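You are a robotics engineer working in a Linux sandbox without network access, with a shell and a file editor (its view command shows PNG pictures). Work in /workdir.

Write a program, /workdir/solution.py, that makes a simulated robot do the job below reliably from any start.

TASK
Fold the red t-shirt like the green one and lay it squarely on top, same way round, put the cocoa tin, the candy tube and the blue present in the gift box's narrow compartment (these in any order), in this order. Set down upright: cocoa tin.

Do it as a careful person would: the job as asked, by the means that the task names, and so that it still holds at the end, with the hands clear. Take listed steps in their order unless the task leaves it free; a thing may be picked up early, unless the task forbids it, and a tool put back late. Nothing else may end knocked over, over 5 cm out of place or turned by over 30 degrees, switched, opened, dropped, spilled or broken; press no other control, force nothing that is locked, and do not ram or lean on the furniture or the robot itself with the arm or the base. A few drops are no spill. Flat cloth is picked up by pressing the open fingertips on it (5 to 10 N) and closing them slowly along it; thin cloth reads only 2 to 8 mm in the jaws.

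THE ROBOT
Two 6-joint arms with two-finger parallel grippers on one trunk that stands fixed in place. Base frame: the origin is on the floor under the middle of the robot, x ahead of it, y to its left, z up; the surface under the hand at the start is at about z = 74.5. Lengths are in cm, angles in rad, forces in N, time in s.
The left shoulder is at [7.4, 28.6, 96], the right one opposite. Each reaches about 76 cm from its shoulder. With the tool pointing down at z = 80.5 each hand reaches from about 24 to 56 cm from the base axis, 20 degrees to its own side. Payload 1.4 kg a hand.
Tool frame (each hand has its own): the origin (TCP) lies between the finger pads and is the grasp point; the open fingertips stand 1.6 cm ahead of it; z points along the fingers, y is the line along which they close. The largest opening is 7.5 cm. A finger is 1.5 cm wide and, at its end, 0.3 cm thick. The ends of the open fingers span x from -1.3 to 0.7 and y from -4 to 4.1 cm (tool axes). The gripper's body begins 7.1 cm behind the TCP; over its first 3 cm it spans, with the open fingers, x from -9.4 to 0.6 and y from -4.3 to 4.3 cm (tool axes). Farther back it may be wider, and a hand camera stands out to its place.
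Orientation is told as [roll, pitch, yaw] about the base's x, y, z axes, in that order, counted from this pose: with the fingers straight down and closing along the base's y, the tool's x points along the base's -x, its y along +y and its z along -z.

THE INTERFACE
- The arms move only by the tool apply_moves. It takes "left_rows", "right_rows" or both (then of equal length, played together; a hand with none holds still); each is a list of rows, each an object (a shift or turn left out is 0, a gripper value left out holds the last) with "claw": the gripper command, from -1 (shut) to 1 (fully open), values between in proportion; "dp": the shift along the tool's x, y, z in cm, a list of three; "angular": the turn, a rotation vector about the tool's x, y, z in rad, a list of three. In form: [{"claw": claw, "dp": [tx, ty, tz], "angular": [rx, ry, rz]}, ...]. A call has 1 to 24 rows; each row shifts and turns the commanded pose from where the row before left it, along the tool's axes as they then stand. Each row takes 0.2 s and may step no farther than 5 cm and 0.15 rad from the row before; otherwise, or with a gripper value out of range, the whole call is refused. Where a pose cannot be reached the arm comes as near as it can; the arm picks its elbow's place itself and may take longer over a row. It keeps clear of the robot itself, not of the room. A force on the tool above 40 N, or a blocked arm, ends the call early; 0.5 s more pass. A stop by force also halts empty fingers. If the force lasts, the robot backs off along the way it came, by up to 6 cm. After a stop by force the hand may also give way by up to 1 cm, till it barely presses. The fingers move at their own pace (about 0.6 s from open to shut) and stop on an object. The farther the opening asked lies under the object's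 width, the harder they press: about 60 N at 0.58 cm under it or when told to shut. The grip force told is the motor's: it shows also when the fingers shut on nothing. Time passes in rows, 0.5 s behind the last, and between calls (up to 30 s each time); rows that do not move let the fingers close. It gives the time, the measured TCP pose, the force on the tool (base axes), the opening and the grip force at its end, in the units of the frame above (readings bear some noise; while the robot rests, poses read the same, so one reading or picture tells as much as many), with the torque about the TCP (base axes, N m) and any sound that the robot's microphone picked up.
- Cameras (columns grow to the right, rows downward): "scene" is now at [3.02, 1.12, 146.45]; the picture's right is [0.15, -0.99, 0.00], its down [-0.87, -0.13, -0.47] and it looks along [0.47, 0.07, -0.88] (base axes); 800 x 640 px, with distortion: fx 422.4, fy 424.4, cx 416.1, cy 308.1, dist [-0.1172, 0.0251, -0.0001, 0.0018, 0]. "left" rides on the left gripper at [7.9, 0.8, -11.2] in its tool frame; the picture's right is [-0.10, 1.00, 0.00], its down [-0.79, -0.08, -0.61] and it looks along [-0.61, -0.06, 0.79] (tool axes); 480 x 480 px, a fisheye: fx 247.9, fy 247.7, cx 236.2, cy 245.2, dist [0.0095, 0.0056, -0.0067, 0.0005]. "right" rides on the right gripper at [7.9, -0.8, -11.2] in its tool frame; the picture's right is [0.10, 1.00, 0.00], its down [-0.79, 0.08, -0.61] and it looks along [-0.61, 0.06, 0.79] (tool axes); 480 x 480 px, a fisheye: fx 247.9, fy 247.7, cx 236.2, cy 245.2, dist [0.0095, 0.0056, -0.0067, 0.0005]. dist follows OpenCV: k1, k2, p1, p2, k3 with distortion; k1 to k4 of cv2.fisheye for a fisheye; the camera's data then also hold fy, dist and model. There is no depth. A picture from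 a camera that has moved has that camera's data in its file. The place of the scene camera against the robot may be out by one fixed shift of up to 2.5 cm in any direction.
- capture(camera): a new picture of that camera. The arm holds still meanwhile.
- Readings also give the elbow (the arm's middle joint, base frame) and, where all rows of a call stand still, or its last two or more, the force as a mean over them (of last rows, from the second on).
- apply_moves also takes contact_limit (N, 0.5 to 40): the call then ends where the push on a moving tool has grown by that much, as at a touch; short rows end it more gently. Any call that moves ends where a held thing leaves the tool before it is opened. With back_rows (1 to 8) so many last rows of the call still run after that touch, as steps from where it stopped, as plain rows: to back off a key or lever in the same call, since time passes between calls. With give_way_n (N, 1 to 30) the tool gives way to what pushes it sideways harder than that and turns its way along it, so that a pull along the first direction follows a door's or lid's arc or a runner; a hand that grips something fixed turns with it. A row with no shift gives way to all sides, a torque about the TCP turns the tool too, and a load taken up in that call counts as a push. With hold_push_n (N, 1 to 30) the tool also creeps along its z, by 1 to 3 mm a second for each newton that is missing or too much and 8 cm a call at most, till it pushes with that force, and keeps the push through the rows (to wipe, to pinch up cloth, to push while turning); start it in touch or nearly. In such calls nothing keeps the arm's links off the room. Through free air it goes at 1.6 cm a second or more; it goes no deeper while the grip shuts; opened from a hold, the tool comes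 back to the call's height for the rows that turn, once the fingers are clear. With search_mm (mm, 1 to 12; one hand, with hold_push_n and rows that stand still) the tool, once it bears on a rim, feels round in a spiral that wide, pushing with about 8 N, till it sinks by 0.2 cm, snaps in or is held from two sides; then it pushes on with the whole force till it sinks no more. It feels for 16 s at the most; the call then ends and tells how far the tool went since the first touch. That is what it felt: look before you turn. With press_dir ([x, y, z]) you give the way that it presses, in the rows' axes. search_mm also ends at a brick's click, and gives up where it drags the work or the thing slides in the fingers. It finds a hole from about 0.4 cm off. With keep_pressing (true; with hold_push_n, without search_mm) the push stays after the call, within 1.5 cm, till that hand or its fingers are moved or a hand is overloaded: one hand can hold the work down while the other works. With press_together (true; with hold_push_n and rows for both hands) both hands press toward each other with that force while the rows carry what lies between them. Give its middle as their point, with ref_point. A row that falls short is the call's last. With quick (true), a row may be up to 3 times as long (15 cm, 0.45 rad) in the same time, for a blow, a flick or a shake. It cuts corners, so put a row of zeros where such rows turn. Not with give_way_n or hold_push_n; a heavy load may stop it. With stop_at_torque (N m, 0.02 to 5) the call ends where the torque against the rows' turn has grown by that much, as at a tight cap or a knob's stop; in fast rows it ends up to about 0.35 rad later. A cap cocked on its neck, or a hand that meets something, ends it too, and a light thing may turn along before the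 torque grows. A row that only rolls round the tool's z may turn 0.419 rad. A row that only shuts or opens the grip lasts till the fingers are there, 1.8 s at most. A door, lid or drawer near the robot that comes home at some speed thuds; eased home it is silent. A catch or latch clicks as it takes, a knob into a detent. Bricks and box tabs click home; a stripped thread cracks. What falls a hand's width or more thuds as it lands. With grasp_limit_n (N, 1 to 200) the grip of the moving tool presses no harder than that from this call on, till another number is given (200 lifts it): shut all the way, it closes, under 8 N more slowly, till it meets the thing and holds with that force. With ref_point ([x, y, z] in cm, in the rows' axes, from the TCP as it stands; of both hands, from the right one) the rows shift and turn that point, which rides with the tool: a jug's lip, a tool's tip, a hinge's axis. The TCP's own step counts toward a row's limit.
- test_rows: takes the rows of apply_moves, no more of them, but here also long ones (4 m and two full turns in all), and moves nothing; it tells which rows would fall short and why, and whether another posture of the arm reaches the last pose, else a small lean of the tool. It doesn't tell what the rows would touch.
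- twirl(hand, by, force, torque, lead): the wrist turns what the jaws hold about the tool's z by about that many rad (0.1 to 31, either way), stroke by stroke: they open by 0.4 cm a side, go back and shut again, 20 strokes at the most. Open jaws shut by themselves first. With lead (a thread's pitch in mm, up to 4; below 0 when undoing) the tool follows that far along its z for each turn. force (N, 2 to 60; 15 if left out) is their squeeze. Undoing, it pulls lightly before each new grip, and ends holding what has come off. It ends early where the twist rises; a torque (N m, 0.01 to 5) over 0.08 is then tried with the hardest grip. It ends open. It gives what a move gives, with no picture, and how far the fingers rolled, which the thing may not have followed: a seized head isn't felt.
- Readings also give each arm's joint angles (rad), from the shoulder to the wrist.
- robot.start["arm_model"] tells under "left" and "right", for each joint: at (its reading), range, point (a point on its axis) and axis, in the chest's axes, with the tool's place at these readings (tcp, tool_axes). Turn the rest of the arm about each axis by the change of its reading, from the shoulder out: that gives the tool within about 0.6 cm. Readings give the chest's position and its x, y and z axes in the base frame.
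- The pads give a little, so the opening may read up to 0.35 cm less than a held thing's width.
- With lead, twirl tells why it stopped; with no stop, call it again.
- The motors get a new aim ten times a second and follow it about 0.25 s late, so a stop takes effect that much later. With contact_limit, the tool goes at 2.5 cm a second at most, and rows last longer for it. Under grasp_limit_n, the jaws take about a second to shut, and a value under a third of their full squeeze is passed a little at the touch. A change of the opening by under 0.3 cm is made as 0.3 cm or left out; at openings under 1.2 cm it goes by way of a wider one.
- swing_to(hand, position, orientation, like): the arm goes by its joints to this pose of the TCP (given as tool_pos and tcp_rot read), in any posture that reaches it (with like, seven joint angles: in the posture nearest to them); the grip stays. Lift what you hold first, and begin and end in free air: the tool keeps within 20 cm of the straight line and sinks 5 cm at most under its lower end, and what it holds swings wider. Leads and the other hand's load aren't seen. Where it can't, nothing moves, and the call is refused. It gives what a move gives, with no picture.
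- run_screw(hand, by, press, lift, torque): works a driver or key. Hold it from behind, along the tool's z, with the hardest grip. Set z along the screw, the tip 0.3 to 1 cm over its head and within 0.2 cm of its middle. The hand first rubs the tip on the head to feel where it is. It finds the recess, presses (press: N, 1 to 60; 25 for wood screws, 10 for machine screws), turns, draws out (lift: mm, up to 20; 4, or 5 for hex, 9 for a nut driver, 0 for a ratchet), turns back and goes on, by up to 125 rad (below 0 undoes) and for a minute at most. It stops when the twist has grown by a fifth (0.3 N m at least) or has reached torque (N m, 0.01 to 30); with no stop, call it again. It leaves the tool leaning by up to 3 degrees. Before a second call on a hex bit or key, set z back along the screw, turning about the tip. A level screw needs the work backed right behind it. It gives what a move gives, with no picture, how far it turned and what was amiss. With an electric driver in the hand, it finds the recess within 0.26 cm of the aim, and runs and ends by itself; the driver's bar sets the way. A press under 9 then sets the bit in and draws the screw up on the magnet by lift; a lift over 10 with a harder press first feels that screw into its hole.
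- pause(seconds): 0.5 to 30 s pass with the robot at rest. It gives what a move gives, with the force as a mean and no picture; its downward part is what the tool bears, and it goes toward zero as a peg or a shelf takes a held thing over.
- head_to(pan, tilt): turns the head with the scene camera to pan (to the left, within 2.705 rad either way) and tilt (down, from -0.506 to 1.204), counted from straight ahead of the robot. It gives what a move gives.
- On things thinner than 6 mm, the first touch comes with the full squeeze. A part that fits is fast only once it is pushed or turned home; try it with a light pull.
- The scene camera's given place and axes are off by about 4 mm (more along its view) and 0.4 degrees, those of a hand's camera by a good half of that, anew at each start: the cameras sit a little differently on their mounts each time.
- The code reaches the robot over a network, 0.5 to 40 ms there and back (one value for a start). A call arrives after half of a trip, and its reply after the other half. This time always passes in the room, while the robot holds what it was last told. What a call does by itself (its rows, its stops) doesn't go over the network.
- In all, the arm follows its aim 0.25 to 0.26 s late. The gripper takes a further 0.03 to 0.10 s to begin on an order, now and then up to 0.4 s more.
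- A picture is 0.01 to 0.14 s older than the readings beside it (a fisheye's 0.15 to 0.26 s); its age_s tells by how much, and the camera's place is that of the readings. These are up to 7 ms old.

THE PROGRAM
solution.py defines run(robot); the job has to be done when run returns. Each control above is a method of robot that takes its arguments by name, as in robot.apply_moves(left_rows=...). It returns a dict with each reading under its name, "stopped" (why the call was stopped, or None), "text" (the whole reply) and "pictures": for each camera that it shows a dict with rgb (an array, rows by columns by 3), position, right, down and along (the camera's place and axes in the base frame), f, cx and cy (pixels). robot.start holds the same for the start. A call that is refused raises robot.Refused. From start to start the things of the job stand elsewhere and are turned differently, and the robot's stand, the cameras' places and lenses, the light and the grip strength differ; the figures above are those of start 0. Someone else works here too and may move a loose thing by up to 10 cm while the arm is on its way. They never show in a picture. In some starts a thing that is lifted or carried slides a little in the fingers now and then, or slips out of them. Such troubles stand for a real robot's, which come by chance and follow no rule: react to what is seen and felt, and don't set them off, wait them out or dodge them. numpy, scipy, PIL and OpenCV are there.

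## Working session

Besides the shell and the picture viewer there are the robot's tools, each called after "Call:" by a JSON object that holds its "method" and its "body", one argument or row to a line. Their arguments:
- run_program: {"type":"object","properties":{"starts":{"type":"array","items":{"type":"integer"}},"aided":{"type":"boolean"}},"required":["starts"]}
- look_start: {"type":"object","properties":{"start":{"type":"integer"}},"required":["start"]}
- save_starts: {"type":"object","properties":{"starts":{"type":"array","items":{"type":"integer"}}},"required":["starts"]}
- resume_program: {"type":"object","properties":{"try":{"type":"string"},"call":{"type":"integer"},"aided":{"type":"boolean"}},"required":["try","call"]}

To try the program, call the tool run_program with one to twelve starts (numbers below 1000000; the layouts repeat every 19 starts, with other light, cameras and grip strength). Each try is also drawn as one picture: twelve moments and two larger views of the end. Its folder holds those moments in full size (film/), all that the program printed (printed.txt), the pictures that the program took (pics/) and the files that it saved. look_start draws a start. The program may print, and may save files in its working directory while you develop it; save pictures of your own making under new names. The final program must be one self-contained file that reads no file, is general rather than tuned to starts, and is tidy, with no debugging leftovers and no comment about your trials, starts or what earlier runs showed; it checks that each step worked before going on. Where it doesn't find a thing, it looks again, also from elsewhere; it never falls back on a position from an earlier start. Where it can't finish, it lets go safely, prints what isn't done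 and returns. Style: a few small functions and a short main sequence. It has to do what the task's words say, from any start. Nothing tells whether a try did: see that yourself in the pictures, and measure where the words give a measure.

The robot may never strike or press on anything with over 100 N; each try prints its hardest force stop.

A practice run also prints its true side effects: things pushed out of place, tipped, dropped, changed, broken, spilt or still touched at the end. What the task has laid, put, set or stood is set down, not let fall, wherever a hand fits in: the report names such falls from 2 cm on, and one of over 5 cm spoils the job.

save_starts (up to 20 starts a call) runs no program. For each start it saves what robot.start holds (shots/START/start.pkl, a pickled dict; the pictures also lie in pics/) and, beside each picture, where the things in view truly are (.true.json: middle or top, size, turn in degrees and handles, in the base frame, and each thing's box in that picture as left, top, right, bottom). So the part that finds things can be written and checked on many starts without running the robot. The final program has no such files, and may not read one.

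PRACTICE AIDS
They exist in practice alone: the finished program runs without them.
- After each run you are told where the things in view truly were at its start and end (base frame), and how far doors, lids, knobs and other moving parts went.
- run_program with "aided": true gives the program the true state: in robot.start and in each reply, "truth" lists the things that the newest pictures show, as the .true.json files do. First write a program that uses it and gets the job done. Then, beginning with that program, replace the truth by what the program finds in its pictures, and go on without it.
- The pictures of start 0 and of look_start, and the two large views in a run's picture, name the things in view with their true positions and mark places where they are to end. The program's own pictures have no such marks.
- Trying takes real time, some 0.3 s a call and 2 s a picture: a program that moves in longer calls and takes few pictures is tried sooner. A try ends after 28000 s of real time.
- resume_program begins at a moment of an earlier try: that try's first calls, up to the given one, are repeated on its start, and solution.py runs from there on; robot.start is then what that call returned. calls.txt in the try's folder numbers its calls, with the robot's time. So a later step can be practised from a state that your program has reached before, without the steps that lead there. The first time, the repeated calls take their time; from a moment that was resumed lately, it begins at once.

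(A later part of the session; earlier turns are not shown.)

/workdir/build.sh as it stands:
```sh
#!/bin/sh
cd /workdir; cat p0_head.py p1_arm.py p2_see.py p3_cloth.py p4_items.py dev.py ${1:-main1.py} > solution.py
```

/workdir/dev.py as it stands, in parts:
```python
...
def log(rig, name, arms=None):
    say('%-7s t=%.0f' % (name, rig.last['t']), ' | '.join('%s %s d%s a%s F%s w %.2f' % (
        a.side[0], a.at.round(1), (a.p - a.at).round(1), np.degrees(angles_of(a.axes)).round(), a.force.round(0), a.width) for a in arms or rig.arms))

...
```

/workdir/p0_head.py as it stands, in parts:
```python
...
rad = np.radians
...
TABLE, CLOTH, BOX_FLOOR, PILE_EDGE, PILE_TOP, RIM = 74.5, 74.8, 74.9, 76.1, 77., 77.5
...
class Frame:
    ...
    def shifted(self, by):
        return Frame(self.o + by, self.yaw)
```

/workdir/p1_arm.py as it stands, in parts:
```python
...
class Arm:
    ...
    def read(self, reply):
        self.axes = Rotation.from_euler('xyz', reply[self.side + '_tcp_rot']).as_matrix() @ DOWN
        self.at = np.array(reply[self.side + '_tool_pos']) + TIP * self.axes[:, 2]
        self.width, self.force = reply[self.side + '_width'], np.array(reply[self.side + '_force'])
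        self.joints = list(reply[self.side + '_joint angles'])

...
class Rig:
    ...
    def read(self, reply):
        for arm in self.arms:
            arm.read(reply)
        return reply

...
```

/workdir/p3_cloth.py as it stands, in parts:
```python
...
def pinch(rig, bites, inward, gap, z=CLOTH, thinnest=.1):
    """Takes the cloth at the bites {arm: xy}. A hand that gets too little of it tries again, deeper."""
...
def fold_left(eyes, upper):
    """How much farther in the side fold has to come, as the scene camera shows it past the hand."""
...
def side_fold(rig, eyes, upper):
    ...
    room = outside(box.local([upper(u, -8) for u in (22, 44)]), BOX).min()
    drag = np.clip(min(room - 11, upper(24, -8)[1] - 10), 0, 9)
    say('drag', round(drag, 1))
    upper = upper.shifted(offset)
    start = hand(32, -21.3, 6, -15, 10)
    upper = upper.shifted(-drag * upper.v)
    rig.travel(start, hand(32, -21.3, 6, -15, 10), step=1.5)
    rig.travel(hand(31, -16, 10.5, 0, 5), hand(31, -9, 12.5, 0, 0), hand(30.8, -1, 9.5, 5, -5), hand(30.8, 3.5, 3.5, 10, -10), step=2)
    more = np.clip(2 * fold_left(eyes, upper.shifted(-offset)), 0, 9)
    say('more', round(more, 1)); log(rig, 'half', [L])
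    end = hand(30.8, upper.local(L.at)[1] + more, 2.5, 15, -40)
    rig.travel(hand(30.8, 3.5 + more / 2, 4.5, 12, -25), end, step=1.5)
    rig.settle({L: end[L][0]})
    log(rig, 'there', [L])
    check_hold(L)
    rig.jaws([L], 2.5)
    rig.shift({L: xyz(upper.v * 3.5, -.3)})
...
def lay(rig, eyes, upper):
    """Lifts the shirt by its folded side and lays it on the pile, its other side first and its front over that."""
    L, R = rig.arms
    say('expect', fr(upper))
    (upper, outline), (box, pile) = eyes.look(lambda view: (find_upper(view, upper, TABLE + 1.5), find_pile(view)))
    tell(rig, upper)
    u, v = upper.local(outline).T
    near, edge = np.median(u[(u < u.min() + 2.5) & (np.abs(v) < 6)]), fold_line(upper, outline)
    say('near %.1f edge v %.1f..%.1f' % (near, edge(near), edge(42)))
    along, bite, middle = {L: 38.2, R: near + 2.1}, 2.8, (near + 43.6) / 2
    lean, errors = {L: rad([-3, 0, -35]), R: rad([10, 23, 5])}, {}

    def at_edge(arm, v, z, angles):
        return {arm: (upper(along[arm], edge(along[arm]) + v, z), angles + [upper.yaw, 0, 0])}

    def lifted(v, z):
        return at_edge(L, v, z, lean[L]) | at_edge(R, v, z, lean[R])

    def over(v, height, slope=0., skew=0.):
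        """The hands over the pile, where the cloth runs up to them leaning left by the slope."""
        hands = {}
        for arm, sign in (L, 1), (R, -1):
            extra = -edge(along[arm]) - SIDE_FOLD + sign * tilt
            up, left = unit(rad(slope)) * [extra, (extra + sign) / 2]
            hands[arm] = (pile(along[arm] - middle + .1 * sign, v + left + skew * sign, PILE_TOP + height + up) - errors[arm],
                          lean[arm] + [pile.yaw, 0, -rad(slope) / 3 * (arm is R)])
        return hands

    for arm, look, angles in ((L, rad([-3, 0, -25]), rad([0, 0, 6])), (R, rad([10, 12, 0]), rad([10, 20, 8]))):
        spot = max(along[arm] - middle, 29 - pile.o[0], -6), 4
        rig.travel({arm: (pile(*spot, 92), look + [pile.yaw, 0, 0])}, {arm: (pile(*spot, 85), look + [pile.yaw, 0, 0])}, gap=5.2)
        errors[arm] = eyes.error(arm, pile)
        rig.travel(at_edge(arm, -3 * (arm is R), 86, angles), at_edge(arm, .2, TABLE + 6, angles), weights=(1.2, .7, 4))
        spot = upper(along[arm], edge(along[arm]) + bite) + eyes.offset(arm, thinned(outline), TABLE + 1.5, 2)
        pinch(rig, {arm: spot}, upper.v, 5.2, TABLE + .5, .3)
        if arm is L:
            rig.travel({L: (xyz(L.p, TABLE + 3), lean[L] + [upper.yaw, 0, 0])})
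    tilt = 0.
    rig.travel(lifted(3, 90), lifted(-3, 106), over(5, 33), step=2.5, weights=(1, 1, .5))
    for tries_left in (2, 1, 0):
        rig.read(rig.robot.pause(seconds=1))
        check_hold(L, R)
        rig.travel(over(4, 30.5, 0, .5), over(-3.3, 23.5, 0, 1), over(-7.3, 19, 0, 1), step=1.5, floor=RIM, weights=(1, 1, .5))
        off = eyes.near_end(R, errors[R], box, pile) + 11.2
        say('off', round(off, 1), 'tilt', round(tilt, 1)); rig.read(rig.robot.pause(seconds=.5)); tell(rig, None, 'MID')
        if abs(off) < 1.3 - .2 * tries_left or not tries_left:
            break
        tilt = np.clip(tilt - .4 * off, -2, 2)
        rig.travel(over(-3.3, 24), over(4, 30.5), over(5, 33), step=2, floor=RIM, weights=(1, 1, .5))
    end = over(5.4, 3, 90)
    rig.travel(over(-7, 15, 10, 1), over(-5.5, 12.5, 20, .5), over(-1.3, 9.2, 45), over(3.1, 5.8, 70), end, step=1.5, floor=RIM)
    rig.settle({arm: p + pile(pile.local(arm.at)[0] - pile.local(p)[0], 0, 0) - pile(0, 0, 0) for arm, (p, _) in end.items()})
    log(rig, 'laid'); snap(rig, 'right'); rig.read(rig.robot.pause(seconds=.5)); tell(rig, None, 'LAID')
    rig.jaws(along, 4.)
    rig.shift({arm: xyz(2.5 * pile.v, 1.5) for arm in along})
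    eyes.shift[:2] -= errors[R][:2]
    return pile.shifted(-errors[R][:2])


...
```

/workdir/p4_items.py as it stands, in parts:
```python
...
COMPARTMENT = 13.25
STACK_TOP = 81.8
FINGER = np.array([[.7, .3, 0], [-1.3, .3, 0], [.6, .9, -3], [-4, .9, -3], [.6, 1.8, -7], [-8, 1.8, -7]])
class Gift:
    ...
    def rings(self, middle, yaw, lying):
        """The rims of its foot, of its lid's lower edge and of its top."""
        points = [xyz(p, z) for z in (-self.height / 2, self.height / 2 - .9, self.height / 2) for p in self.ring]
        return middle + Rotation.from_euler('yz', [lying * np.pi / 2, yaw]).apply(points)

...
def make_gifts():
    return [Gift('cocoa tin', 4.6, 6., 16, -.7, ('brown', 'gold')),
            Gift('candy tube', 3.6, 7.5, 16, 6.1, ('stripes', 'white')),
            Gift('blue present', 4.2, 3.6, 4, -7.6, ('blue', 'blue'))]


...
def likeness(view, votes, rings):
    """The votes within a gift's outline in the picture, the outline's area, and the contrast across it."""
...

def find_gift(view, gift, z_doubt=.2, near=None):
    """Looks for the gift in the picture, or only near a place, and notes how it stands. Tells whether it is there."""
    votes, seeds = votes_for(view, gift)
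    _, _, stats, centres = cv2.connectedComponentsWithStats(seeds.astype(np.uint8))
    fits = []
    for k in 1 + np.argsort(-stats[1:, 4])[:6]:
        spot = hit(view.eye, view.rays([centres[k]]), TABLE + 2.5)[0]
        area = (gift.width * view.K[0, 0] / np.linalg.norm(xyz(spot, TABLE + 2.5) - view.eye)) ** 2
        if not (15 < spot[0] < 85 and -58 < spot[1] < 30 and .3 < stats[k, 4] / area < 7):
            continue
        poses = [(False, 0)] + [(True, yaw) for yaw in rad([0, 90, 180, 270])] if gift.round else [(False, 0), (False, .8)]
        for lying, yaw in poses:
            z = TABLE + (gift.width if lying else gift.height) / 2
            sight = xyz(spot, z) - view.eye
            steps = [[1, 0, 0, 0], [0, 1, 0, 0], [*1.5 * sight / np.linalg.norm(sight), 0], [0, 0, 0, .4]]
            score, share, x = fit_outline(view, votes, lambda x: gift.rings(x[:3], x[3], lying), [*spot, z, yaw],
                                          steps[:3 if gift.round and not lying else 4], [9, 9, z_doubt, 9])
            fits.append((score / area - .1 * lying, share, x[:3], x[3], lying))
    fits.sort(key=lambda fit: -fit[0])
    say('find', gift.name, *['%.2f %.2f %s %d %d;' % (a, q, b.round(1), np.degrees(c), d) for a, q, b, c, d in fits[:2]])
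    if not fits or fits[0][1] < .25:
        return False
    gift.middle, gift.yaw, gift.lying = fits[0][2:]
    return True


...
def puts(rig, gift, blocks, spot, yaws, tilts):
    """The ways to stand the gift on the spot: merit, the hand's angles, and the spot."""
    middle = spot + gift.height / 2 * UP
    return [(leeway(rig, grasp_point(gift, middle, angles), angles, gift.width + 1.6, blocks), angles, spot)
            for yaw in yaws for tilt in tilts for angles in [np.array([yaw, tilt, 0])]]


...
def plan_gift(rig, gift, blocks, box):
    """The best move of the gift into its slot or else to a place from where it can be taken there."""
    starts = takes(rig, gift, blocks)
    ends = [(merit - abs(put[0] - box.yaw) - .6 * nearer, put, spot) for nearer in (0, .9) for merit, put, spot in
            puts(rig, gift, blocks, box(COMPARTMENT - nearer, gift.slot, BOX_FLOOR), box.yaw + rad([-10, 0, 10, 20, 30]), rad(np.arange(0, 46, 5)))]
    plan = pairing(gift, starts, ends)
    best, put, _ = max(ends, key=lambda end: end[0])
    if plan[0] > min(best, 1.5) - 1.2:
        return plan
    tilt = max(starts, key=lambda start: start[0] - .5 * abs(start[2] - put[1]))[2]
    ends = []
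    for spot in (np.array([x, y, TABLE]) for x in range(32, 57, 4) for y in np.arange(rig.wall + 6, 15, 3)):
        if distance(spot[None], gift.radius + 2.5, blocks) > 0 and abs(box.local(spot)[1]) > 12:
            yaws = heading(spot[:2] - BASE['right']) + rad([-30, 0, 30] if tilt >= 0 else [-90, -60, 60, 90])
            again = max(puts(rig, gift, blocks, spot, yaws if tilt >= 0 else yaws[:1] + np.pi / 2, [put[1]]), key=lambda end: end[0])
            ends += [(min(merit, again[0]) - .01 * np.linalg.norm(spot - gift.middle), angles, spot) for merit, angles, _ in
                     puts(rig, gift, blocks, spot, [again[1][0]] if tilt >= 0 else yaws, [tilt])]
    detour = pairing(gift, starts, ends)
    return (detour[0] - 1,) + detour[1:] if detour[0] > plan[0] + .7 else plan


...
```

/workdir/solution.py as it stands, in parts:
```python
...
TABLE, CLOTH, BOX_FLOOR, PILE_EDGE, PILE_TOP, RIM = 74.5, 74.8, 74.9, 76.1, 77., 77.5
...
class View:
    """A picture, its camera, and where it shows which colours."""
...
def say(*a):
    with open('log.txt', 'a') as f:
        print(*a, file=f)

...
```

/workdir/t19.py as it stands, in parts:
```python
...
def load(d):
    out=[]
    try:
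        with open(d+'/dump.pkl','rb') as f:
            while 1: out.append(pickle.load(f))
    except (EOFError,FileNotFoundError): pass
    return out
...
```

View /workdir/v/m.png

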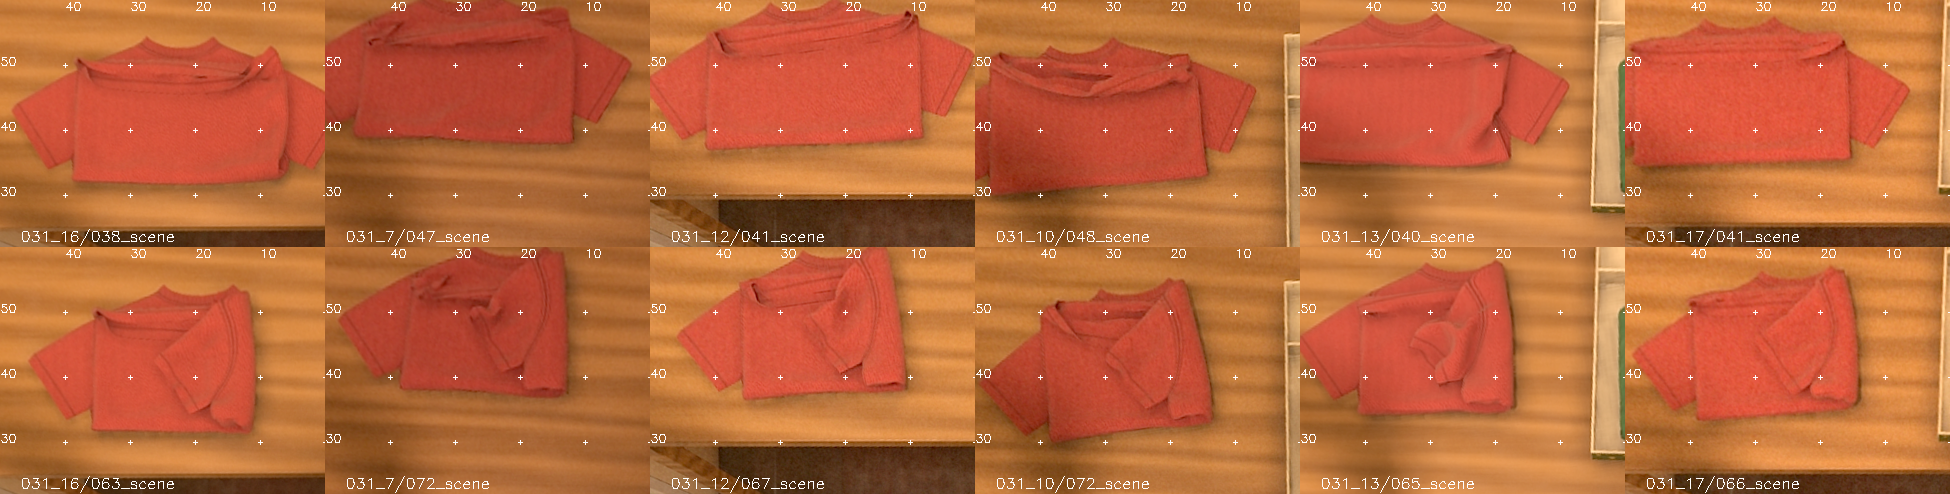

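```bash
cd /workdir
python3 - <<'EOF'
s=open('p3_cloth.py').read()
s=s.replace("more = np.clip(2 * fold_left(eyes, upper.shifted(-offset)), 0, 9)","more = np.clip(2 * fold_left(eyes, upper.shifted(-offset)) + 2.2, 0, 10)")
s=s.replace("along, bite, middle = {L: 38.2, R: near + 2.1}, 2.8, (near + 43.6) / 2","along, bite, middle = {L: 37., R: near + 2.1}, 3.4, (near + 42.8) / 2")
s=s.replace("rad([10, 20, 8]))):\n        spot","rad([10, 20, 8]))):\n        spot")
s=s.replace("look + [pile.yaw, 0, 0])}, gap=5.2)","look + [pile.yaw, 0, 0])}, gap=5.8)")
s=s.replace("pinch(rig, {arm: spot}, upper.v, 5.2, TABLE + .5, .3)","pinch(rig, {arm: spot}, upper.v, 5.8, TABLE + .5, .37 if arm is L else .3)")
s=s.replace("at_edge(arm, .2, TABLE + 6, angles)","at_edge(arm, .5, TABLE + 6, angles)")
s=s.replace("over(5, 33)","over(5, 32.5)").replace("over(4, 30.5, 0, .5), over(-3.3, 23.5, 0, 1), over(-7.3, 19, 0, 1)","over(4, 30, 0, .5), over(-3.3, 23, 0, 1), over(-7.3, 18.5, 0, 1)")
s=s.replace("over(-3.3, 24), over(4, 30.5)","over(-3.3, 23.5), over(4, 30)")
s=s.replace("end = over(5.4, 3, 90)","end = over(5, 3, 90)")
s=s.replace("over(-7, 15, 10, 1), over(-5.5, 12.5, 20, .5), over(-1.3, 9.2, 45), over(3.1, 5.8, 70)","over(-7, 14.5, 10, 1), over(-5.6, 12, 20, .5), over(-1.6, 8.9, 45), over(2.7, 5.6, 70)")
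s=s.replace("np.clip(tilt - .4 * off, -2, 2)","np.clip(tilt - .4 * off, -1.4, 1.4)")
open('p3_cloth.py','w').write(s)
EOF
sed -n '/^edges/,$p' runs/026_start9/log.txt | grep -v "^   want" | cut -c1-150 | head -60
```

```text
edges [-13.2   8.9 -10.5   8. ]
box [51.23 -9.13 -0.08] 0.78
TRUE END corners [[-11.1, 6.7], [-11.9, -9.1], [7.1, -10.6], [8.5, 7.8]] own [[-2.3, -6.3], [-4.5, 0.4], [0.5, 1.5], [0.6, -2.8]] neck [ 8.3 -0.6] top
find cocoa tin 3.00 0.81 [ 34.5 -32.3  77.6] 0 0; 2.10 0.77 [21.2 11.6 76.8] 90 1;
find candy tube 3.73 0.71 [ 55.5 -31.8  78.2] 0 0; 2.69 0.39 [ 57.2 -32.9  76.2] 327 1;
find blue present 2.59 0.61 [ 47.9 -31.1  76.3] 42 0; 2.59 0.61 [ 47.9 -31.1  76.3] 42 0;
plan blue present 1.4 [-48.  25.] [ 5. 25.] [13.2 -7.6]
refind blue present 0.69 [-0.2 -0.5 -0. ] 1.0
refind blue present -0.01 [ 2.  -4.2  5.8] 1.0
RETRY   t=195 r [ 46.8 -30.2  79.9] d[-0.6 -0.3 -1.2] a[-46.  26.   1.] F[0. 1. 2.] w 6.84
the blue present is no longer where it was
find cocoa tin 2.84 0.75 [ 34.5 -32.4  77.5] 0 0; 2.06 0.76 [21.2 11.4 76.8] 90 1;
find candy tube 3.78 0.72 [ 55.5 -31.8  78.2] 0 0; 2.76 0.40 [ 57.1 -32.9  76.3] 327 1;
find blue present 2.48 0.62 [ 38.7 -28.4  76.3] 45 0; 2.48 0.62 [ 38.7 -28.4  76.3] 45 0;
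plan blue present 1.4 [46. 25.] [ 5. 25.] [13.2 -7.6]
refind blue present 0.22 [-0.1 -0.2  0.2] 4.0
RETRY   t=209 r [ 36.5 -31.   83.9] d[-0.1  0.2 -0.5] a[45. 25. -1.] F[ 0. -0.  1.] w 6.84
the blue present is no longer where it was
find cocoa tin 2.88 0.76 [ 34.5 -32.4  77.5] 0 0; 2.11 0.77 [21.2 11.5 76.8] 90 1;
find candy tube 3.75 0.71 [ 55.5 -31.8  78.2] 0 0; 2.67 0.38 [ 57.3 -33.   76.2] -30 1;
find blue present 2.49 0.64 [ 38.7 -28.4  76.3] 45 0; 2.49 0.64 [ 38.7 -28.4  76.3] 45 0;
plan cocoa tin 1.2 [25. 30.] [ 5. 30.] [12.3 -0.7]
refind cocoa tin 0.94 [ 0.5 -0.3 -0.1] 0.0
refind cocoa tin 0.93 [-0.4  0.1  0.2] 0.0
grip    t=232 r [ 34.8 -32.4  77.9] d[-0.1  0.  -0.5] a[26. 31. -0.] F[ 0. -1.  2.] w 4.48
in hand 0.83 [ 0.21 -0.14 -0.04  0.13]
fix right [-0.1  0.6 -0.4] [-1.  3.  0.] 0.93 207
low -3  t=243 r [ 64.1 -11.4  80.2] d[-0.  -0.5 -1.7] a[ 9. 35.  1.] F[-0.  1.  1.] w 4.48
set     t=245 r [ 64.4 -11.4  78.7] d[-0.3 -0.5 -2.5] a[ 9. 36.  1.] F[0. 0. 2.] w 4.52
find cocoa tin 2.04 0.76 [21.1 11.9 76.8] 90 1; 2.04 0.39 [ 64.4 -10.9  77.5] 0 0;
find candy tube 3.77 0.71 [ 55.5 -31.8  78.2] 0 0; 2.73 0.39 [ 57.1 -32.9  76.3] 327 1;
find blue present 2.48 0.63 [ 38.7 -28.4  76.3] 45 0; 2.48 0.63 [ 38.7 -28.4  76.3] 45 0;
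plan blue present 0.9 [-44.  45.] [15. 30.] [13.2 -7.6]
refind blue present 0.65 [-0.4 -0.2 -0.2] 0.0
refind blue present 0.73 [ 0.3 -0.3 -0.2] 5.0
grip    t=268 r [ 39.  -29.   75.8] d[-0.1 -0.  -0.4] a[-40.  46.   0.] F[-2.  0.  2.] w 4.14
in hand 0.77 [-0.1  -0.52  0.12  0.17]
fix right [-0.1  0.6 -0.5] [-0.  2. -0.] 0.98 202
low 22  t=282 r [ 64.8 -18.2  78. ] d[-0.5 -0.2 -1.7] a[14. 42. -0.] F[1. 1. 2.] w 4.14
set     t=283 r [ 65.  -18.2  76.6] d[-0.7 -0.3 -2.2] a[14. 43. -0.] F[-1.  0.  2.] w 4.10
find cocoa tin 2.09 0.76 [21.1 13.9 76.8] 90 1; 2.07 0.77 [21.1 12.6 76.8] 90 1;
find candy tube 3.77 0.70 [ 55.5 -31.9  78.2] 0 0; 2.70 0.37 [ 57.1 -32.9  76.3] -32 1;
find blue present 2.66 0.63 [ 64.8 -17.8  76.3] 11 0; 2.66 0.63 [ 64.8 -17.8  76.3] 11 0;
plan candy tube 0.6 [-2. 40.] [ 5. 40.] [13.3  6.1]
refind candy tube 0.53 [ 0.6 -0.5  0.3] 0.0
refind candy tube 0.57 [ 0.2 -0.2 -0.5] 0.0
grip    t=308 r [ 57.4 -32.7  79.5] d[ 0.1 -0.3 -0.7] a[-3. 41.  0.] F[-2.  1.  1.] w 3.19
in hand 0.58 [ 0.5  -1.08 -0.12  0.04]
fix right [-0.3  0.1 -0.5] [-0.  2.  0.] 0.97 213
low -7  t=318 r [67.3 -4.  81.6] d[-0.  -0.5 -0.8] a[10. 45.  1.] F[-6. -2.  0.] w 3.19
set     t=319 r [67.3 -4.  80.4] d[ 0.  -0.4 -1.8] a[10. 45.  1.] F[-1.  0.  3.] w 3.19
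find cocoa tin 2.06 0.76 [21.2 13.7 76.8] 90 1; 2.05 0.77 [21.1 14.2 76.8] 90 1;
find candy tube 3.16 0.65 [65.6 -3.9 78.2] 0 0; 2.30 0.55 [63.2 -4.1 76.3] 186 1;
find blue present 2.65 0.62 [ 64.8 -17.8  76.3] 11 0; 2.65 0.62 [ 64.8 -17.8  76.3] 11 0;
plan cocoa tin -20.8 [90.  5.] [22. 95.] [-13.1  22.4]
refind cocoa tin 0.32 [ 0.2 -4.2 -1.1] -1.0
RETRY   t=335 r [21.4 14.4 84.7] d[-0.3 -0.2 -1.1] a[89.  6. -1.] F[-2. -3.  1.] w 7.18
the cocoa tin is no longer where it was
find cocoa tin 2.10 0.78 [21.1 11.6 76.8] 90 1; 2.06 0.76 [21.1 14.  76.8] 91 1;
find candy tube 3.15 0.65 [65.6 -3.9 78.2] 0 0; 2.32 0.55 [63.2 -4.2 76.3] 188 1;
```

```bash
cd /workdir && sed -n '/^edges/,$p' runs/026_start14/log.txt | grep -v "^   want" | cut -c1-150 | head -75; ls runs/026_start9/pics | tail -30 | grep png | tr '\n' ' '
```

```text
edges [-12.9   8.  -10.6  11.5]
box [ 55.35 -10.63   0.13] 0.8
TRUE END corners [[7.7, 9.4], [-10.8, 9.3], [-12.8, -8.1], [6.4, -10.7]] own [[1.4, 4.3], [4.2, -5.0], [0.4, 1.4], [2.4, -1.2]] neck [8.  1.1] top 80.
find cocoa tin 2.95 0.74 [ 54.5 -33.6  77.5] 0 0; 2.02 0.71 [21.4 14.8 76.8] 91 1;
find candy tube 3.08 0.74 [ 30.2 -19.1  78.2] 0 0; 2.44 0.67 [21.4  9.2 76.3] 80 1;
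find blue present 2.53 0.55 [ 32.  -30.7  76.3] 55 0; 2.53 0.55 [ 32.  -30.7  76.3] 55 0;
plan blue present 0.2 [-34.  25.] [27. 40.] [13.3 -7.6]
refind blue present 0.68 [-0.3 -0.9  0.7] -2.0
refind blue present 0.7 [-0.2 -0.4  0. ] -0.0
grip    t=208 r [ 31.4 -32.   76.6] d[-0.4 -0.1 -0.4] a[-37.  26.   0.] F[-1.  1.  2.] w 4.19
in hand 0.61 [ 0.01  0.16 -0.02 -0.39]
fix right [-0.8  1.1 -0.7] [-1.  5.  0.] 0.96 216
low -12 t=223 r [ 70.  -17.3  78.1] d[-0.1 -0.2  0.5] a[25. 42. -0.] F[-2.  0. -0.] w 4.10
set     t=224 r [ 70.  -17.3  78. ] d[-0.1 -0.2 -0.7] a[25. 42. -0.] F[-0.  1.  1.] w 4.10
find cocoa tin 2.93 0.73 [ 54.5 -33.6  77.5] 0 0; 2.05 0.72 [21.4 13.9 76.8] 91 1;
find candy tube 3.03 0.72 [ 30.2 -19.1  78.2] 0 0; 2.42 0.70 [21.8  8.7 76.3] 83 1;
find blue present 2.65 0.60 [ 70.5 -16.3  76.2] 22 0; 2.65 0.60 [ 70.5 -16.3  76.2] 22 0;
plan cocoa tin -1.0 [-4. 40.] [ 7. 40.] [12.4 -0.7]
refind cocoa tin 0.9 [ 0.5 -1.9  1.2] 0.0
refind cocoa tin 0.88 [-0.6  0.   0.1] 0.0
grip    t=251 r [ 55.7 -35.6  79.9] d[ 0.   0.1 -0.8] a[-5. 41.  0.] F[-2.  0.  1.] w 4.38
in hand 0.78 [ 0.11  0.58 -0.   -0.02]
fix right [-0.2  0.8 -1.5] [-2.  3.  1.] 1.0 206
low -1  t=264 r [ 69.  -10.5  82.5] d[-1.1 -0.3 -0.3] a[11. 47.  1.] F[8. 3. 0.] w 4.38
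set     t=265 r [ 69.1 -10.5  82.2] d[-1.3 -0.3 -2.1] a[11. 48.  1.] F[4. 1. 2.] w 4.38
LAPSE [('right', "row 1 (row 1: the arm can't take that pose from this posture; short by 0.0 cm and 0.052 rad)")]
reset   t=273 l [22.3 50.1 98.2] d[-0.3 -0.1 -0.2] a[50.  1. -0.] F[ 0. -0.  0.] w 4.00 | r [ 29.5 -31.1 110.8] d[-0.5  0.1  0.2] a[ 1. 33.  0.] F[-1.
find cocoa tin 2.02 0.73 [21.4 13.3 76.8] 88 1; 2.01 0.73 [21.3 13.3 76.8] 90 1;
find candy tube 3.03 0.72 [ 30.2 -19.1  78.2] 0 0; 2.41 0.67 [21.6  8.6 76.3] 78 1;
find blue present 2.59 0.59 [ 70.3 -16.4  76.3] 24 0; 2.59 0.59 [ 70.3 -16.4  76.3] 24 0;
plan candy tube -1.3 [64. 45.] [ 7. 45.] [12.4  6.1]
refind candy tube 0.7 [ 0.6 -0.2  0.9] 0.0
refind candy tube 0.63 [-0.6  0.3  0.1] 0.0
grip    t=291 r [ 30.3 -18.5  79.9] d[ 0.2 -0.2 -0.2] a[64. 45. -0.] F[-2.  0.  0.] w 3.46
in hand 0.82 [ 0.09 -0.11 -0.02 -0.04]
fix right [-0.1 -0.2 -1.1] [-1.  5.  2.] 1.0 212
low 0   t=307 r [67.5 -2.5 81.1] d[0.  0.5 1. ] a[12. 48.  0.] F[ 4.  2. -1.] w 3.46
set     t=309 r [67.7 -2.4 81. ] d[-0.2  0.4 -0.5] a[12. 49.  0.] F[3. 2. 2.] w 3.46
find cocoa tin 2.01 0.71 [21.4 12.2 76.8] 90 1; 2.01 0.71 [21.4 12.3 76.8] 88 1;
find candy tube 2.75 0.66 [66.4 -2.8 78.2] 0 0; 2.32 0.68 [21.7  8.6 76.3] 90 1;
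find blue present 2.56 0.57 [ 70.3 -16.3  76.3] 22 0; 2.56 0.57 [ 70.3 -16.3  76.3] 22 0;
plan cocoa tin -17.1 [90.  0.] [21. 90.] [-12.4  24.4]
refind cocoa tin -0.03 [-0.5 -0.8 -0.3] -1.0
RETRY   t=324 r [21.4 13.1 84.2] d[-0.   0.2 -0.5] a[89. -0. -0.] F[-2. -4. -1.] w 7.17
the cocoa tin is no longer where it was
find cocoa tin 2.00 0.42 [69.3 -9.8 76.7] 186 1; 1.99 0.42 [69.3 -9.8 76.7] 186 1;
find candy tube 2.72 0.65 [66.6 -2.9 78.2] 0 0; 2.47 0.73 [21.8  8.1 76.3] 84 1;
find blue present 2.50 0.54 [ 70.4 -16.3  76.3] 24 0; 2.50 0.54 [ 70.4 -16.3  76.3] 24 0;
plan cocoa tin -4.7 [ 6. 40.] [ 81. -50.] [-14.4 -23.8]
refind cocoa tin 0.36 [ 1.2 -0.4  1.6] 2.0
refind cocoa tin 0.4 [ 0.4  0.4 -0.2] 14.0
grip    t=347 r [ 69.6 -10.2  76.6] d[-0.8 -0.6 -2.5] a[22. 43.  1.] F[2. 0. 5.] w 4.51
in hand 0.98 [ 1.34 -1.99 -0.01 -0.2 ]
low 1   t=363 r [ 43.7 -38.2  79.1] d[-0.9  0.2 -3.8] a[ 82. -51.   0.] F[-1. -1. 15.] w 4.51
in hand 0.98 [ 0.    0.   -0.01 -0.07]
low 2   t=374 r [ 43.6 -38.1  79.2] d[-1.   0.3 -4.6] a[ 83. -52.   1.] F[-1. -2. 16.] w 4.51
in hand 0.97 [0.   0.   0.   0.07]
low 1   t=385 r [ 43.8 -38.1  79.1] d[-1.2  0.2 -4.4] a[ 83. -51.  -0.] F[-0.  1. 16.] w 4.51
TROUBLE t=388 r [ 43.6 -37.7  89.6] d[0.1 0.5 1.6] a[ 81. -50.   1.] F[ 0. -0. -2.] w 4.51
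the cocoa tin does not go down
LAPSE stopped in row 2 (right hand): the force on the tool passed its limit at 40 N (the readings are from after the stop); the commanded pose is now 
RETRY   t=398 r [ 65.8 -12.3  81.5] d[ 0.3 -0.   0.9] a[23. 40.  0.] F[ 7.  2. -0.] w 6.40
stopped in row 2 (right hand): the force on the tool passed its limit at 40 N (the readings are from after the stop); the commanded pose is now the me
find cocoa tin 2.08 0.74 [21.4 13.8 76.8] 90 1; 2.08 0.75 [21.4 13.2 76.8] 88 1;
find candy tube 2.73 0.62 [66.6 -2.9 78.2] 0 0; 2.54 0.74 [21.4  8.4 76.3] 81 1;
find blue present 2.49 0.52 [ 70.9 -17.3  76.3] 34 0; 2.49 0.52 [ 70.9 -17.3  76.3] 34 0;
plan cocoa tin -30.5 [90. 20.] [ 15. 110.] [-4.5 23.4]
refind cocoa tin -0.03 [-0.4 -0.6 -0.3] -2.0
RETRY   t=412 r [21.1 12.6 84.7] d[ 0.2  0.  -1.6] a[89. 20.  0.] F[ 1. -1.  2.] w 7.26
the cocoa tin is no longer where it was
find cocoa tin 2.01 0.72 [21.4 13.1 76.8] 88 1; 2.00 0.72 [21.4 13.1 76.8] 90 1;
find candy tube 2.74 0.63 [66.6 -2.9 78.2] 0 0; 2.52 0.61 [21.1  8.  76.3] 91 1;
find blue present 2.52 0.54 [ 70.9 -17.3  76.3] 26 0; 2.51 0.54 [ 70.9 -17.3  76.2] 27 0;
plan cocoa tin -39.9 [88. 40.] [ 40. 130.] [ 3.5 22.4]
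LAPSE [('right', "row 17 (row 17: the arm would meet the robot's body; short by 1.6 cm and 0.0 rad)")]
268_right.png 270_right.png 275_scene.png 278_right.png 280_right.png 285_scene.png 288_right.png 297_right.png 303_scene.png 306_right.png 308_right.png 312_scene.png 315_right.png 324_right.png 329_scene.png 
```

```bash
cd /workdir && cat > t24.py <<'EOF'
import glob,re,sys,numpy as np
num=lambda s:np.array(re.search(r'\[(.*?)\]',s)[1].split(),float)
for d in sorted(glob.glob(f'runs/{sys.argv[1]}_*'),key=lambda d:int(d.split('start')[1])):
    L=open(d+'/log.txt').read().splitlines(); out=[]
    for i,l in enumerate(L):
        if l.startswith('plan'): name=l.split()[2][:4]; merit=l.split()[3]
        if l.startswith('fix right'): fz=num(l)[2]
        if l.startswith('set'):
            want=num(L[i-1]); low=num(L[i-2]); z=num(l); dz=num(l.split(' d')[1])[2]
            out.append('%s m%s lean%s low%+.1f set%+.1f d%.1f fz%.1f'%(name,merit,L[i-2].split()[1],low[2]-want[2],z[2]-want[2]+1.2,dz,fz))
    print(d.split('start')[1],' | '.join(out))
EOF
python3 t24.py 026
```

```text
0 tin m2.0 lean-3 low-1.0 set+0.4 d-0.3 fz-0.7 | tube m1.8 lean-4 low+0.0 set+1.2 d-3.3 fz-0.7 | pres m1.7 lean3 low+0.7 set-0.2 d-1.9 fz-0.7
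1 tin m1.8 lean2 low+0.2 set-0.2 d-2.1 fz-0.3 | tube m1.6 lean-4 low+0.0 set+0.3 d-1.5 fz-0.2 | pres m1.5 lean3 low-0.5 set+0.2 d-1.0 fz-0.3
3 tin m2.0 lean-3 low+0.2 set-0.4 d-2.2 fz-0.3 | pres m1.7 lean2 low-0.7 set-0.2 d-1.9 fz-0.2 | tube m1.5 lean-10 low-0.1 set+0.5 d-2.8 fz-0.3
5 tin m2.0 lean0 low+0.1 set-0.3 d-1.9 fz0.1 | pres m1.8 lean0 low-0.2 set-0.3 d-1.2 fz0.0 | tube m1.2 lean-7 low+0.2 set+0.7 d-2.7 fz0.0
7 tin m2.1 lean-4 low+0.2 set-0.1 d-2.0 fz0.1 | tube m1.9 lean0 low-0.2 set-0.3 d-1.5 fz0.2 | pres m1.7 lean1 low+0.0 set-0.2 d-1.7 fz0.1
9 tin m1.2 lean-3 low+0.2 set-0.1 d-2.5 fz-0.4 | pres m0.9 lean22 low-0.1 set-0.3 d-2.2 fz-0.5 | tube m0.6 lean-7 low+0.1 set+0.1 d-1.8 fz-0.5
10 tube m2.1 lean0 low+0.3 set-0.4 d-1.8 fz-0.1 | pres m1.8 lean3 low+0.0 set-0.3 d-1.6 fz0.0 | tin m1.0 lean-1 low+0.0 set-0.1 d-1.9 fz-0.1
12 
14 pres m0.2 lean-12 low-0.6 set+0.5 d-0.7 fz-0.7 | tin m-1.0 lean-1 low+0.2 set+1.1 d-2.1 fz-1.5 | tube m-1.3 lean0 low-0.5 set+0.6 d-0.5 fz-1.1
16 tin m1.9 lean-7 low-0.9 set+0.4 d0.0 fz0.3 | tube m1.7 lean-9 low-0.2 set-0.5 d-1.7 fz-0.1 | pres m1.5 lean1 low+0.3 set+1.5 d-1.9 fz0.1
17 tin m2.0 lean-4 low+0.0 set-0.3 d-2.0 fz0.6 | tube m1.9 lean-9 low+0.0 set-0.5 d-2.1 fz0.5 | pres m1.8 lean-3 low-0.4 set-0.3 d-2.1 fz0.4
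18 tube m0.7 lean-6 low-0.6 set+0.3 d-0.8 fz-0.2 | tin m0.5 lean-4 low-0.5 set-0.0 d-0.8 fz-0.2 | pres m0.6 lean0 low+0.3 set+1.0 d-1.3 fz-0.2
```

```bash
cd /workdir && python3 - <<'EOF'
s=open('p4_items.py').read()
s=s.replace("STACK_TOP = 81.8","STACK_TOP = 81.")
s=s.replace('''    ends = [(merit - abs(put[0] - box.yaw) - .6 * nearer, put, spot) for nearer in (0, .9) for merit, put, spot in
            puts(rig, gift, blocks, box(COMPARTMENT - nearer, gift.slot, BOX_FLOOR), box.yaw + rad([-10, 0, 10, 20, 30]), rad(np.arange(0, 46, 5)))]
''','''    ends = [(merit - abs(put[0] - box.yaw), put, spot) for merit, put, spot in
            puts(rig, gift, blocks, box(COMPARTMENT, gift.slot, BOX_FLOOR), box.yaw + rad([-10, 0, 10, 20, 30]), rad(np.arange(0, 51, 5)))]
''')
s=s.replace("def find_gift(view, gift, z_doubt=.2, near=None):","def find_gift(view, gift):").replace("[9, 9, z_doubt, 9]","[9, 9, .2, 9]")
s=s.replace('"""Looks for the gift in the picture, or only near a place, and notes how it stands. Tells whether it is there."""','"""Looks for the gift in the picture and notes how it stands. Tells whether it is there."""')
s=s.replace('''            fits.append((score / area - .1 * lying, share, x[:3], x[3], lying))
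''','''            rings = gift.rings(x[:3], x[3], lying)
            own, wide = (likeness(view, [votes[0] > 0] * 2, x[:3] + scale * (rings - x[:3]))[0] for scale in (1.15, 2))
            say('   spill', gift.name, x[:3].round(), round(score / area, 2), round(share, 2), round((wide - own) / (own + 1), 2))
            if wide < 1.6 * own:
                fits.append((score / area - .1 * lying, share, x[:3], x[3], lying))
''')
open('p4_items.py','w').write(s)
EOF
./build.sh main1.py; cat > t25.py <<'EOF'
# offline gift finding on pictures of earlier runs: prints the spill of the best and of the false fits
import sys,json,glob
from PIL import Image
exec(open('solution.py').read())
def pic(f):
    d=json.load(open(f[:-4]+'.json')); d['rgb']=np.array(Image.open(f).convert('RGB')); return d
out=[]; say=lambda *a: out.append(a)
if __name__=='__main__':
  for f in sys.argv[1:]:
    v=View(pic(f)); line=f.split('/')[1][4:]+' '+f[-13:-10]
    for g in make_gifts():
        out.clear(); ok=find_gift(v,g); S=sorted([o for o in out if o[0]=='   spill'],key=lambda o:-o[3])
        best=[o for o in S if ok and np.linalg.norm(o[2]-g.middle)<1]; other=[o for o in S if not ok or np.linalg.norm(o[2]-g.middle)>5]
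        line+=' | %s %s'%(g.name[-4:], '%s%s %.1f %.2f s%.2f'%(g.middle[:2].round().astype(int),'L'*int(g.lying),*best[0][3:]) if best else 'NONE')
        if other: o=other[0]; line+=' (%s %.1f %.2f s%.2f)'%(o[2][:2].astype(int),*o[3:])
    print(line,flush=True)
EOF
nproc; F=""; for d in runs/026_*; do F="$F $(ls $d/pics/*_scene.png | tail -1)"; done; time python3 t25.py $F runs/026_start9/pics/{275,285}_scene.png
```

```text
2
start0 274 |  tin [ 62 -15] 2.3 0.49 s0.00 | tube [63 -8] 3.5 0.83 s0.00 | sent [ 63 -22] 2.6 0.65 s0.02
start1 285 |  tin [ 60 -18] 2.3 0.50 s0.00 | tube [ 61 -10] 3.6 0.84 s0.00 ([ 60 -20] 2.1 0.32 s0.00) | sent [ 60 -25] 2.7 0.65 s0.02
start10 209 |  tin [ 49 -11] 2.4 0.66 s0.00 ([ 29 -14] 0.8 0.01 s0.12) | tube [48 -4] 3.2 0.92 s0.00 ([ 27 -13] 1.8 0.34 s0.03) | sent [ 49 -18] 2.5 0.67 s0.01
start12 046 |  tin [ 34 -39] 3.4 0.79 s0.01 ([26  5] 1.6 0.67 s0.75) | tube [ 41 -42] 4.9 0.88 s0.00 ([22 13] 1.3 0.29 s0.03) | sent [ 55 -41] 3.0 0.62 s0.00
start14 359 |  tin [22 14]L 2.1 0.74 s0.52 ([ 70 -11] 1.9 0.36 s0.00) | tube [67 -4] 2.8 0.65 s0.00 ([22  7] 2.6 0.63 s0.44) | sent [ 72 -18] 2.5 0.54 s0.00 ([ 42 -15] 0.6 -0.05 s1.55)
start16 235 |  tin [ 67 -26] 2.3 0.47 s0.00 ([22 10] 2.2 0.78 s0.63) | tube [ 70 -19] 3.8 0.84 s0.00 | sent [ 67 -33] 2.9 0.68 s0.02
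start17 221 |  tin [22 18]L 2.2 0.69 s0.47 ([ 62 -13] 2.1 0.40 s0.00) | tube [63 -6] 3.6 0.87 s0.00 ([17 13] 1.5 0.71 s34.00) | sent [ 62 -20] 2.5 0.64 s0.00
start18 225 |  tin [ 68 -19] 2.1 0.36 s0.00 ([25  5] 1.8 0.84 s0.95) | tube [ 68 -12] 3.8 0.88 s0.00 ([ 68 -23] 2.0 0.21 s21.00) | sent [ 70 -26] 2.8 0.62 s0.01
start3 218 |  tin [ 61 -10] 2.4 0.61 s0.00 ([21 17] 2.3 0.80 s0.71) | tube [61 -2] 3.5 0.86 s0.00 ([ 60 -14] 2.2 0.36 s10.00) | sent [ 61 -17] 2.5 0.67 s0.03
start5 219 |  tin [ 60 -18] 2.2 0.46 s0.00 | tube [ 62 -11] 3.6 0.89 s0.00 ([ 56 -19] 2.0 0.33 s0.00) | sent [ 59 -25] 2.5 0.61 s0.03
start7 215 |  tin [ 56 -19] 2.5 0.67 s0.00 ([17  2] 0.7 0.07 s0.38) | tube [ 54 -12] 3.7 0.96 s0.00 | sent [ 56 -26] 2.7 0.65 s0.04
start9 329 |  tin [21 11]L 2.1 0.71 s0.58 ([ 64 -11] 1.9 0.35 s0.00) | tube [66 -5] 3.2 0.66 s0.00 ([ 62 -12] 1.9 0.39 s0.00) | sent [ 66 -19] 2.7 0.65 s0.01
start9 275 |  tin [21 11]L 2.2 0.77 s0.57 ([ 65 -11] 1.9 0.32 s0.00) | tube [66 -5] 3.2 0.65 s0.00 ([ 56 -15] 1.9 0.44 s0.00) | sent [ 65 -19] 2.7 0.65 s0.00
start9 285 |  tin [21 12]L 2.2 0.79 s0.59 ([ 65 -11] 1.9 0.32 s0.00) | tube [66 -5] 3.2 0.66 s0.00 ([ 56 -15] 1.8 0.44 s7.00) | sent [ 66 -19] 2.7 0.62 s0.01
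real	0m26.625s
user	0m22.905s
sys	0m0.377s
```

```bash
cd /workdir && python3 - <<'EOF'
s=open('p4_items.py').read()
s=s.replace('''            if wide < 1.6 * own:
                fits.append((score / area - .1 * lying, share, x[:3], x[3], lying))
''','''            fits.append((score / area - .1 * lying - 3 * (wide - own) / (own + 1), share, x[:3], x[3], lying))
''')
s=s.replace("if not fits or fits[0][1] < .25:","if not fits or fits[0][0] < 1.4 or fits[0][1] < .2:")
open('p4_items.py','w').write(s)
EOF
./build.sh main1.py; python3 t25.py shots/*/pics/000_scene.png runs/026_start9/pics/275_scene.png runs/026_start17/pics/221_scene.png | sed 's/ ([^)]*)//g'; cat plans.sh
```

```text
 000 |  tin [ 38 -39] 3.5 0.84 s0.00 | tube [ 29 -42] 4.8 0.86 s0.00 | sent NONE
 000 |  tin [ 34 -35] 3.3 0.82 s0.00 | tube [ 23 -31] 4.0 0.87 s0.00 | sent [ 43 -35] 2.5 0.47 s0.00
 000 |  tin [ 21 -33] 3.5 0.90 s0.01 | tube [ 38 -29] 4.1 0.89 s0.00 | sent [ 47 -36] 2.9 0.54 s0.00
 000 |  tin [ 26 -34] 3.4 0.83 s0.00 | tube [ 34 -34] 4.3 0.90 s0.00 | sent NONE
 000 |  tin [ 34 -39] 3.8 0.83 s0.63 | tube [ 70 -50]L 3.5 0.53 s0.00 | sent NONE
 000 |  tin [ 32 -31] 3.0 0.79 s0.00 | tube [ 43 -27] 3.8 0.82 s0.00 | sent [ 50 -27] 1.7 0.28 s0.00
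 000 |  tin NONE | tube [ 31 -20] 3.1 0.74 s0.00 | sent [ 32 -32] 2.7 0.56 s0.00
 000 |  tin NONE | tube [ 41 -34] 4.5 0.95 s0.00 | sent [ 32 -32] 2.6 0.62 s0.00
 000 |  tin [ 35 -46] 3.6 0.88 s0.00 | tube NONE | sent [ 45 -47] 2.3 0.39 s0.00
 000 |  tin NONE | tube [ 81 -38]L 2.6 0.25 s0.00 | sent [ 33 -31] 2.5 0.57 s0.00
 000 |  tin NONE | tube [62 -6]L 1.8 0.27 s0.06 | sent NONE
 000 |  tin [ 25 -36] 3.2 0.80 s0.00 | tube [ 47 -35] 3.4 0.62 s0.00 | sent [ 41 -42] 2.8 0.51 s0.00
 000 |  tin [ 52 -30] 1.9 0.40 s0.00 | tube [ 28 -28] 3.3 0.87 s0.00 | sent [ 39 -34] 2.5 0.64 s0.00
 000 |  tin [ 33 -36] 3.2 0.83 s0.00 | tube [ 82 -48]L 2.9 0.27 s0.00 | sent [ 42 -34] 1.5 0.22 s0.00
 000 |  tin NONE | tube [ 22 -26] 3.3 0.79 s0.00 | sent [ 43 -38] 1.9 0.29 s0.00
 000 |  tin [ 30 -42] 3.7 0.88 s0.00 | tube [ 36 -33] 3.6 0.72 s0.00 | sent NONE
 000 |  tin [ 24 -40] 3.7 0.92 s0.00 | tube [ 40 -42] 4.3 0.85 s0.00 | sent NONE
 000 |  tin [ 49 -41] 3.4 0.79 s0.00 | tube [ 26 -39] 3.8 0.59 s0.00 | sent [ 41 -40] 3.0 0.57 s0.00
 000 |  tin [ 35 -34] 3.6 0.86 s0.00 | tube NONE | sent [ 48 -32] 2.1 0.32 s0.00
start9 275 |  tin [ 65 -11] 1.9 0.32 s0.00 | tube [66 -5] 3.2 0.65 s0.00 | sent [ 65 -19] 2.7 0.65 s0.00
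start17 221 |  tin [ 62 -13] 2.1 0.40 s0.00 | tube [63 -6] 3.6 0.87 s0.00 | sent [ 62 -20] 2.5 0.64 s0.00
grep -E "^plan|TROUBLE|^true" /tmp/log.txt | sed 's/^true.*/@/' | tr '\n' ';' | tr '@' '\n' | sed 's/plan//g; s/  */ /g;s/\.\([] ]\)/\1/g;s/cocoa //g;s/candy //g;s/blue //g'; echo
```

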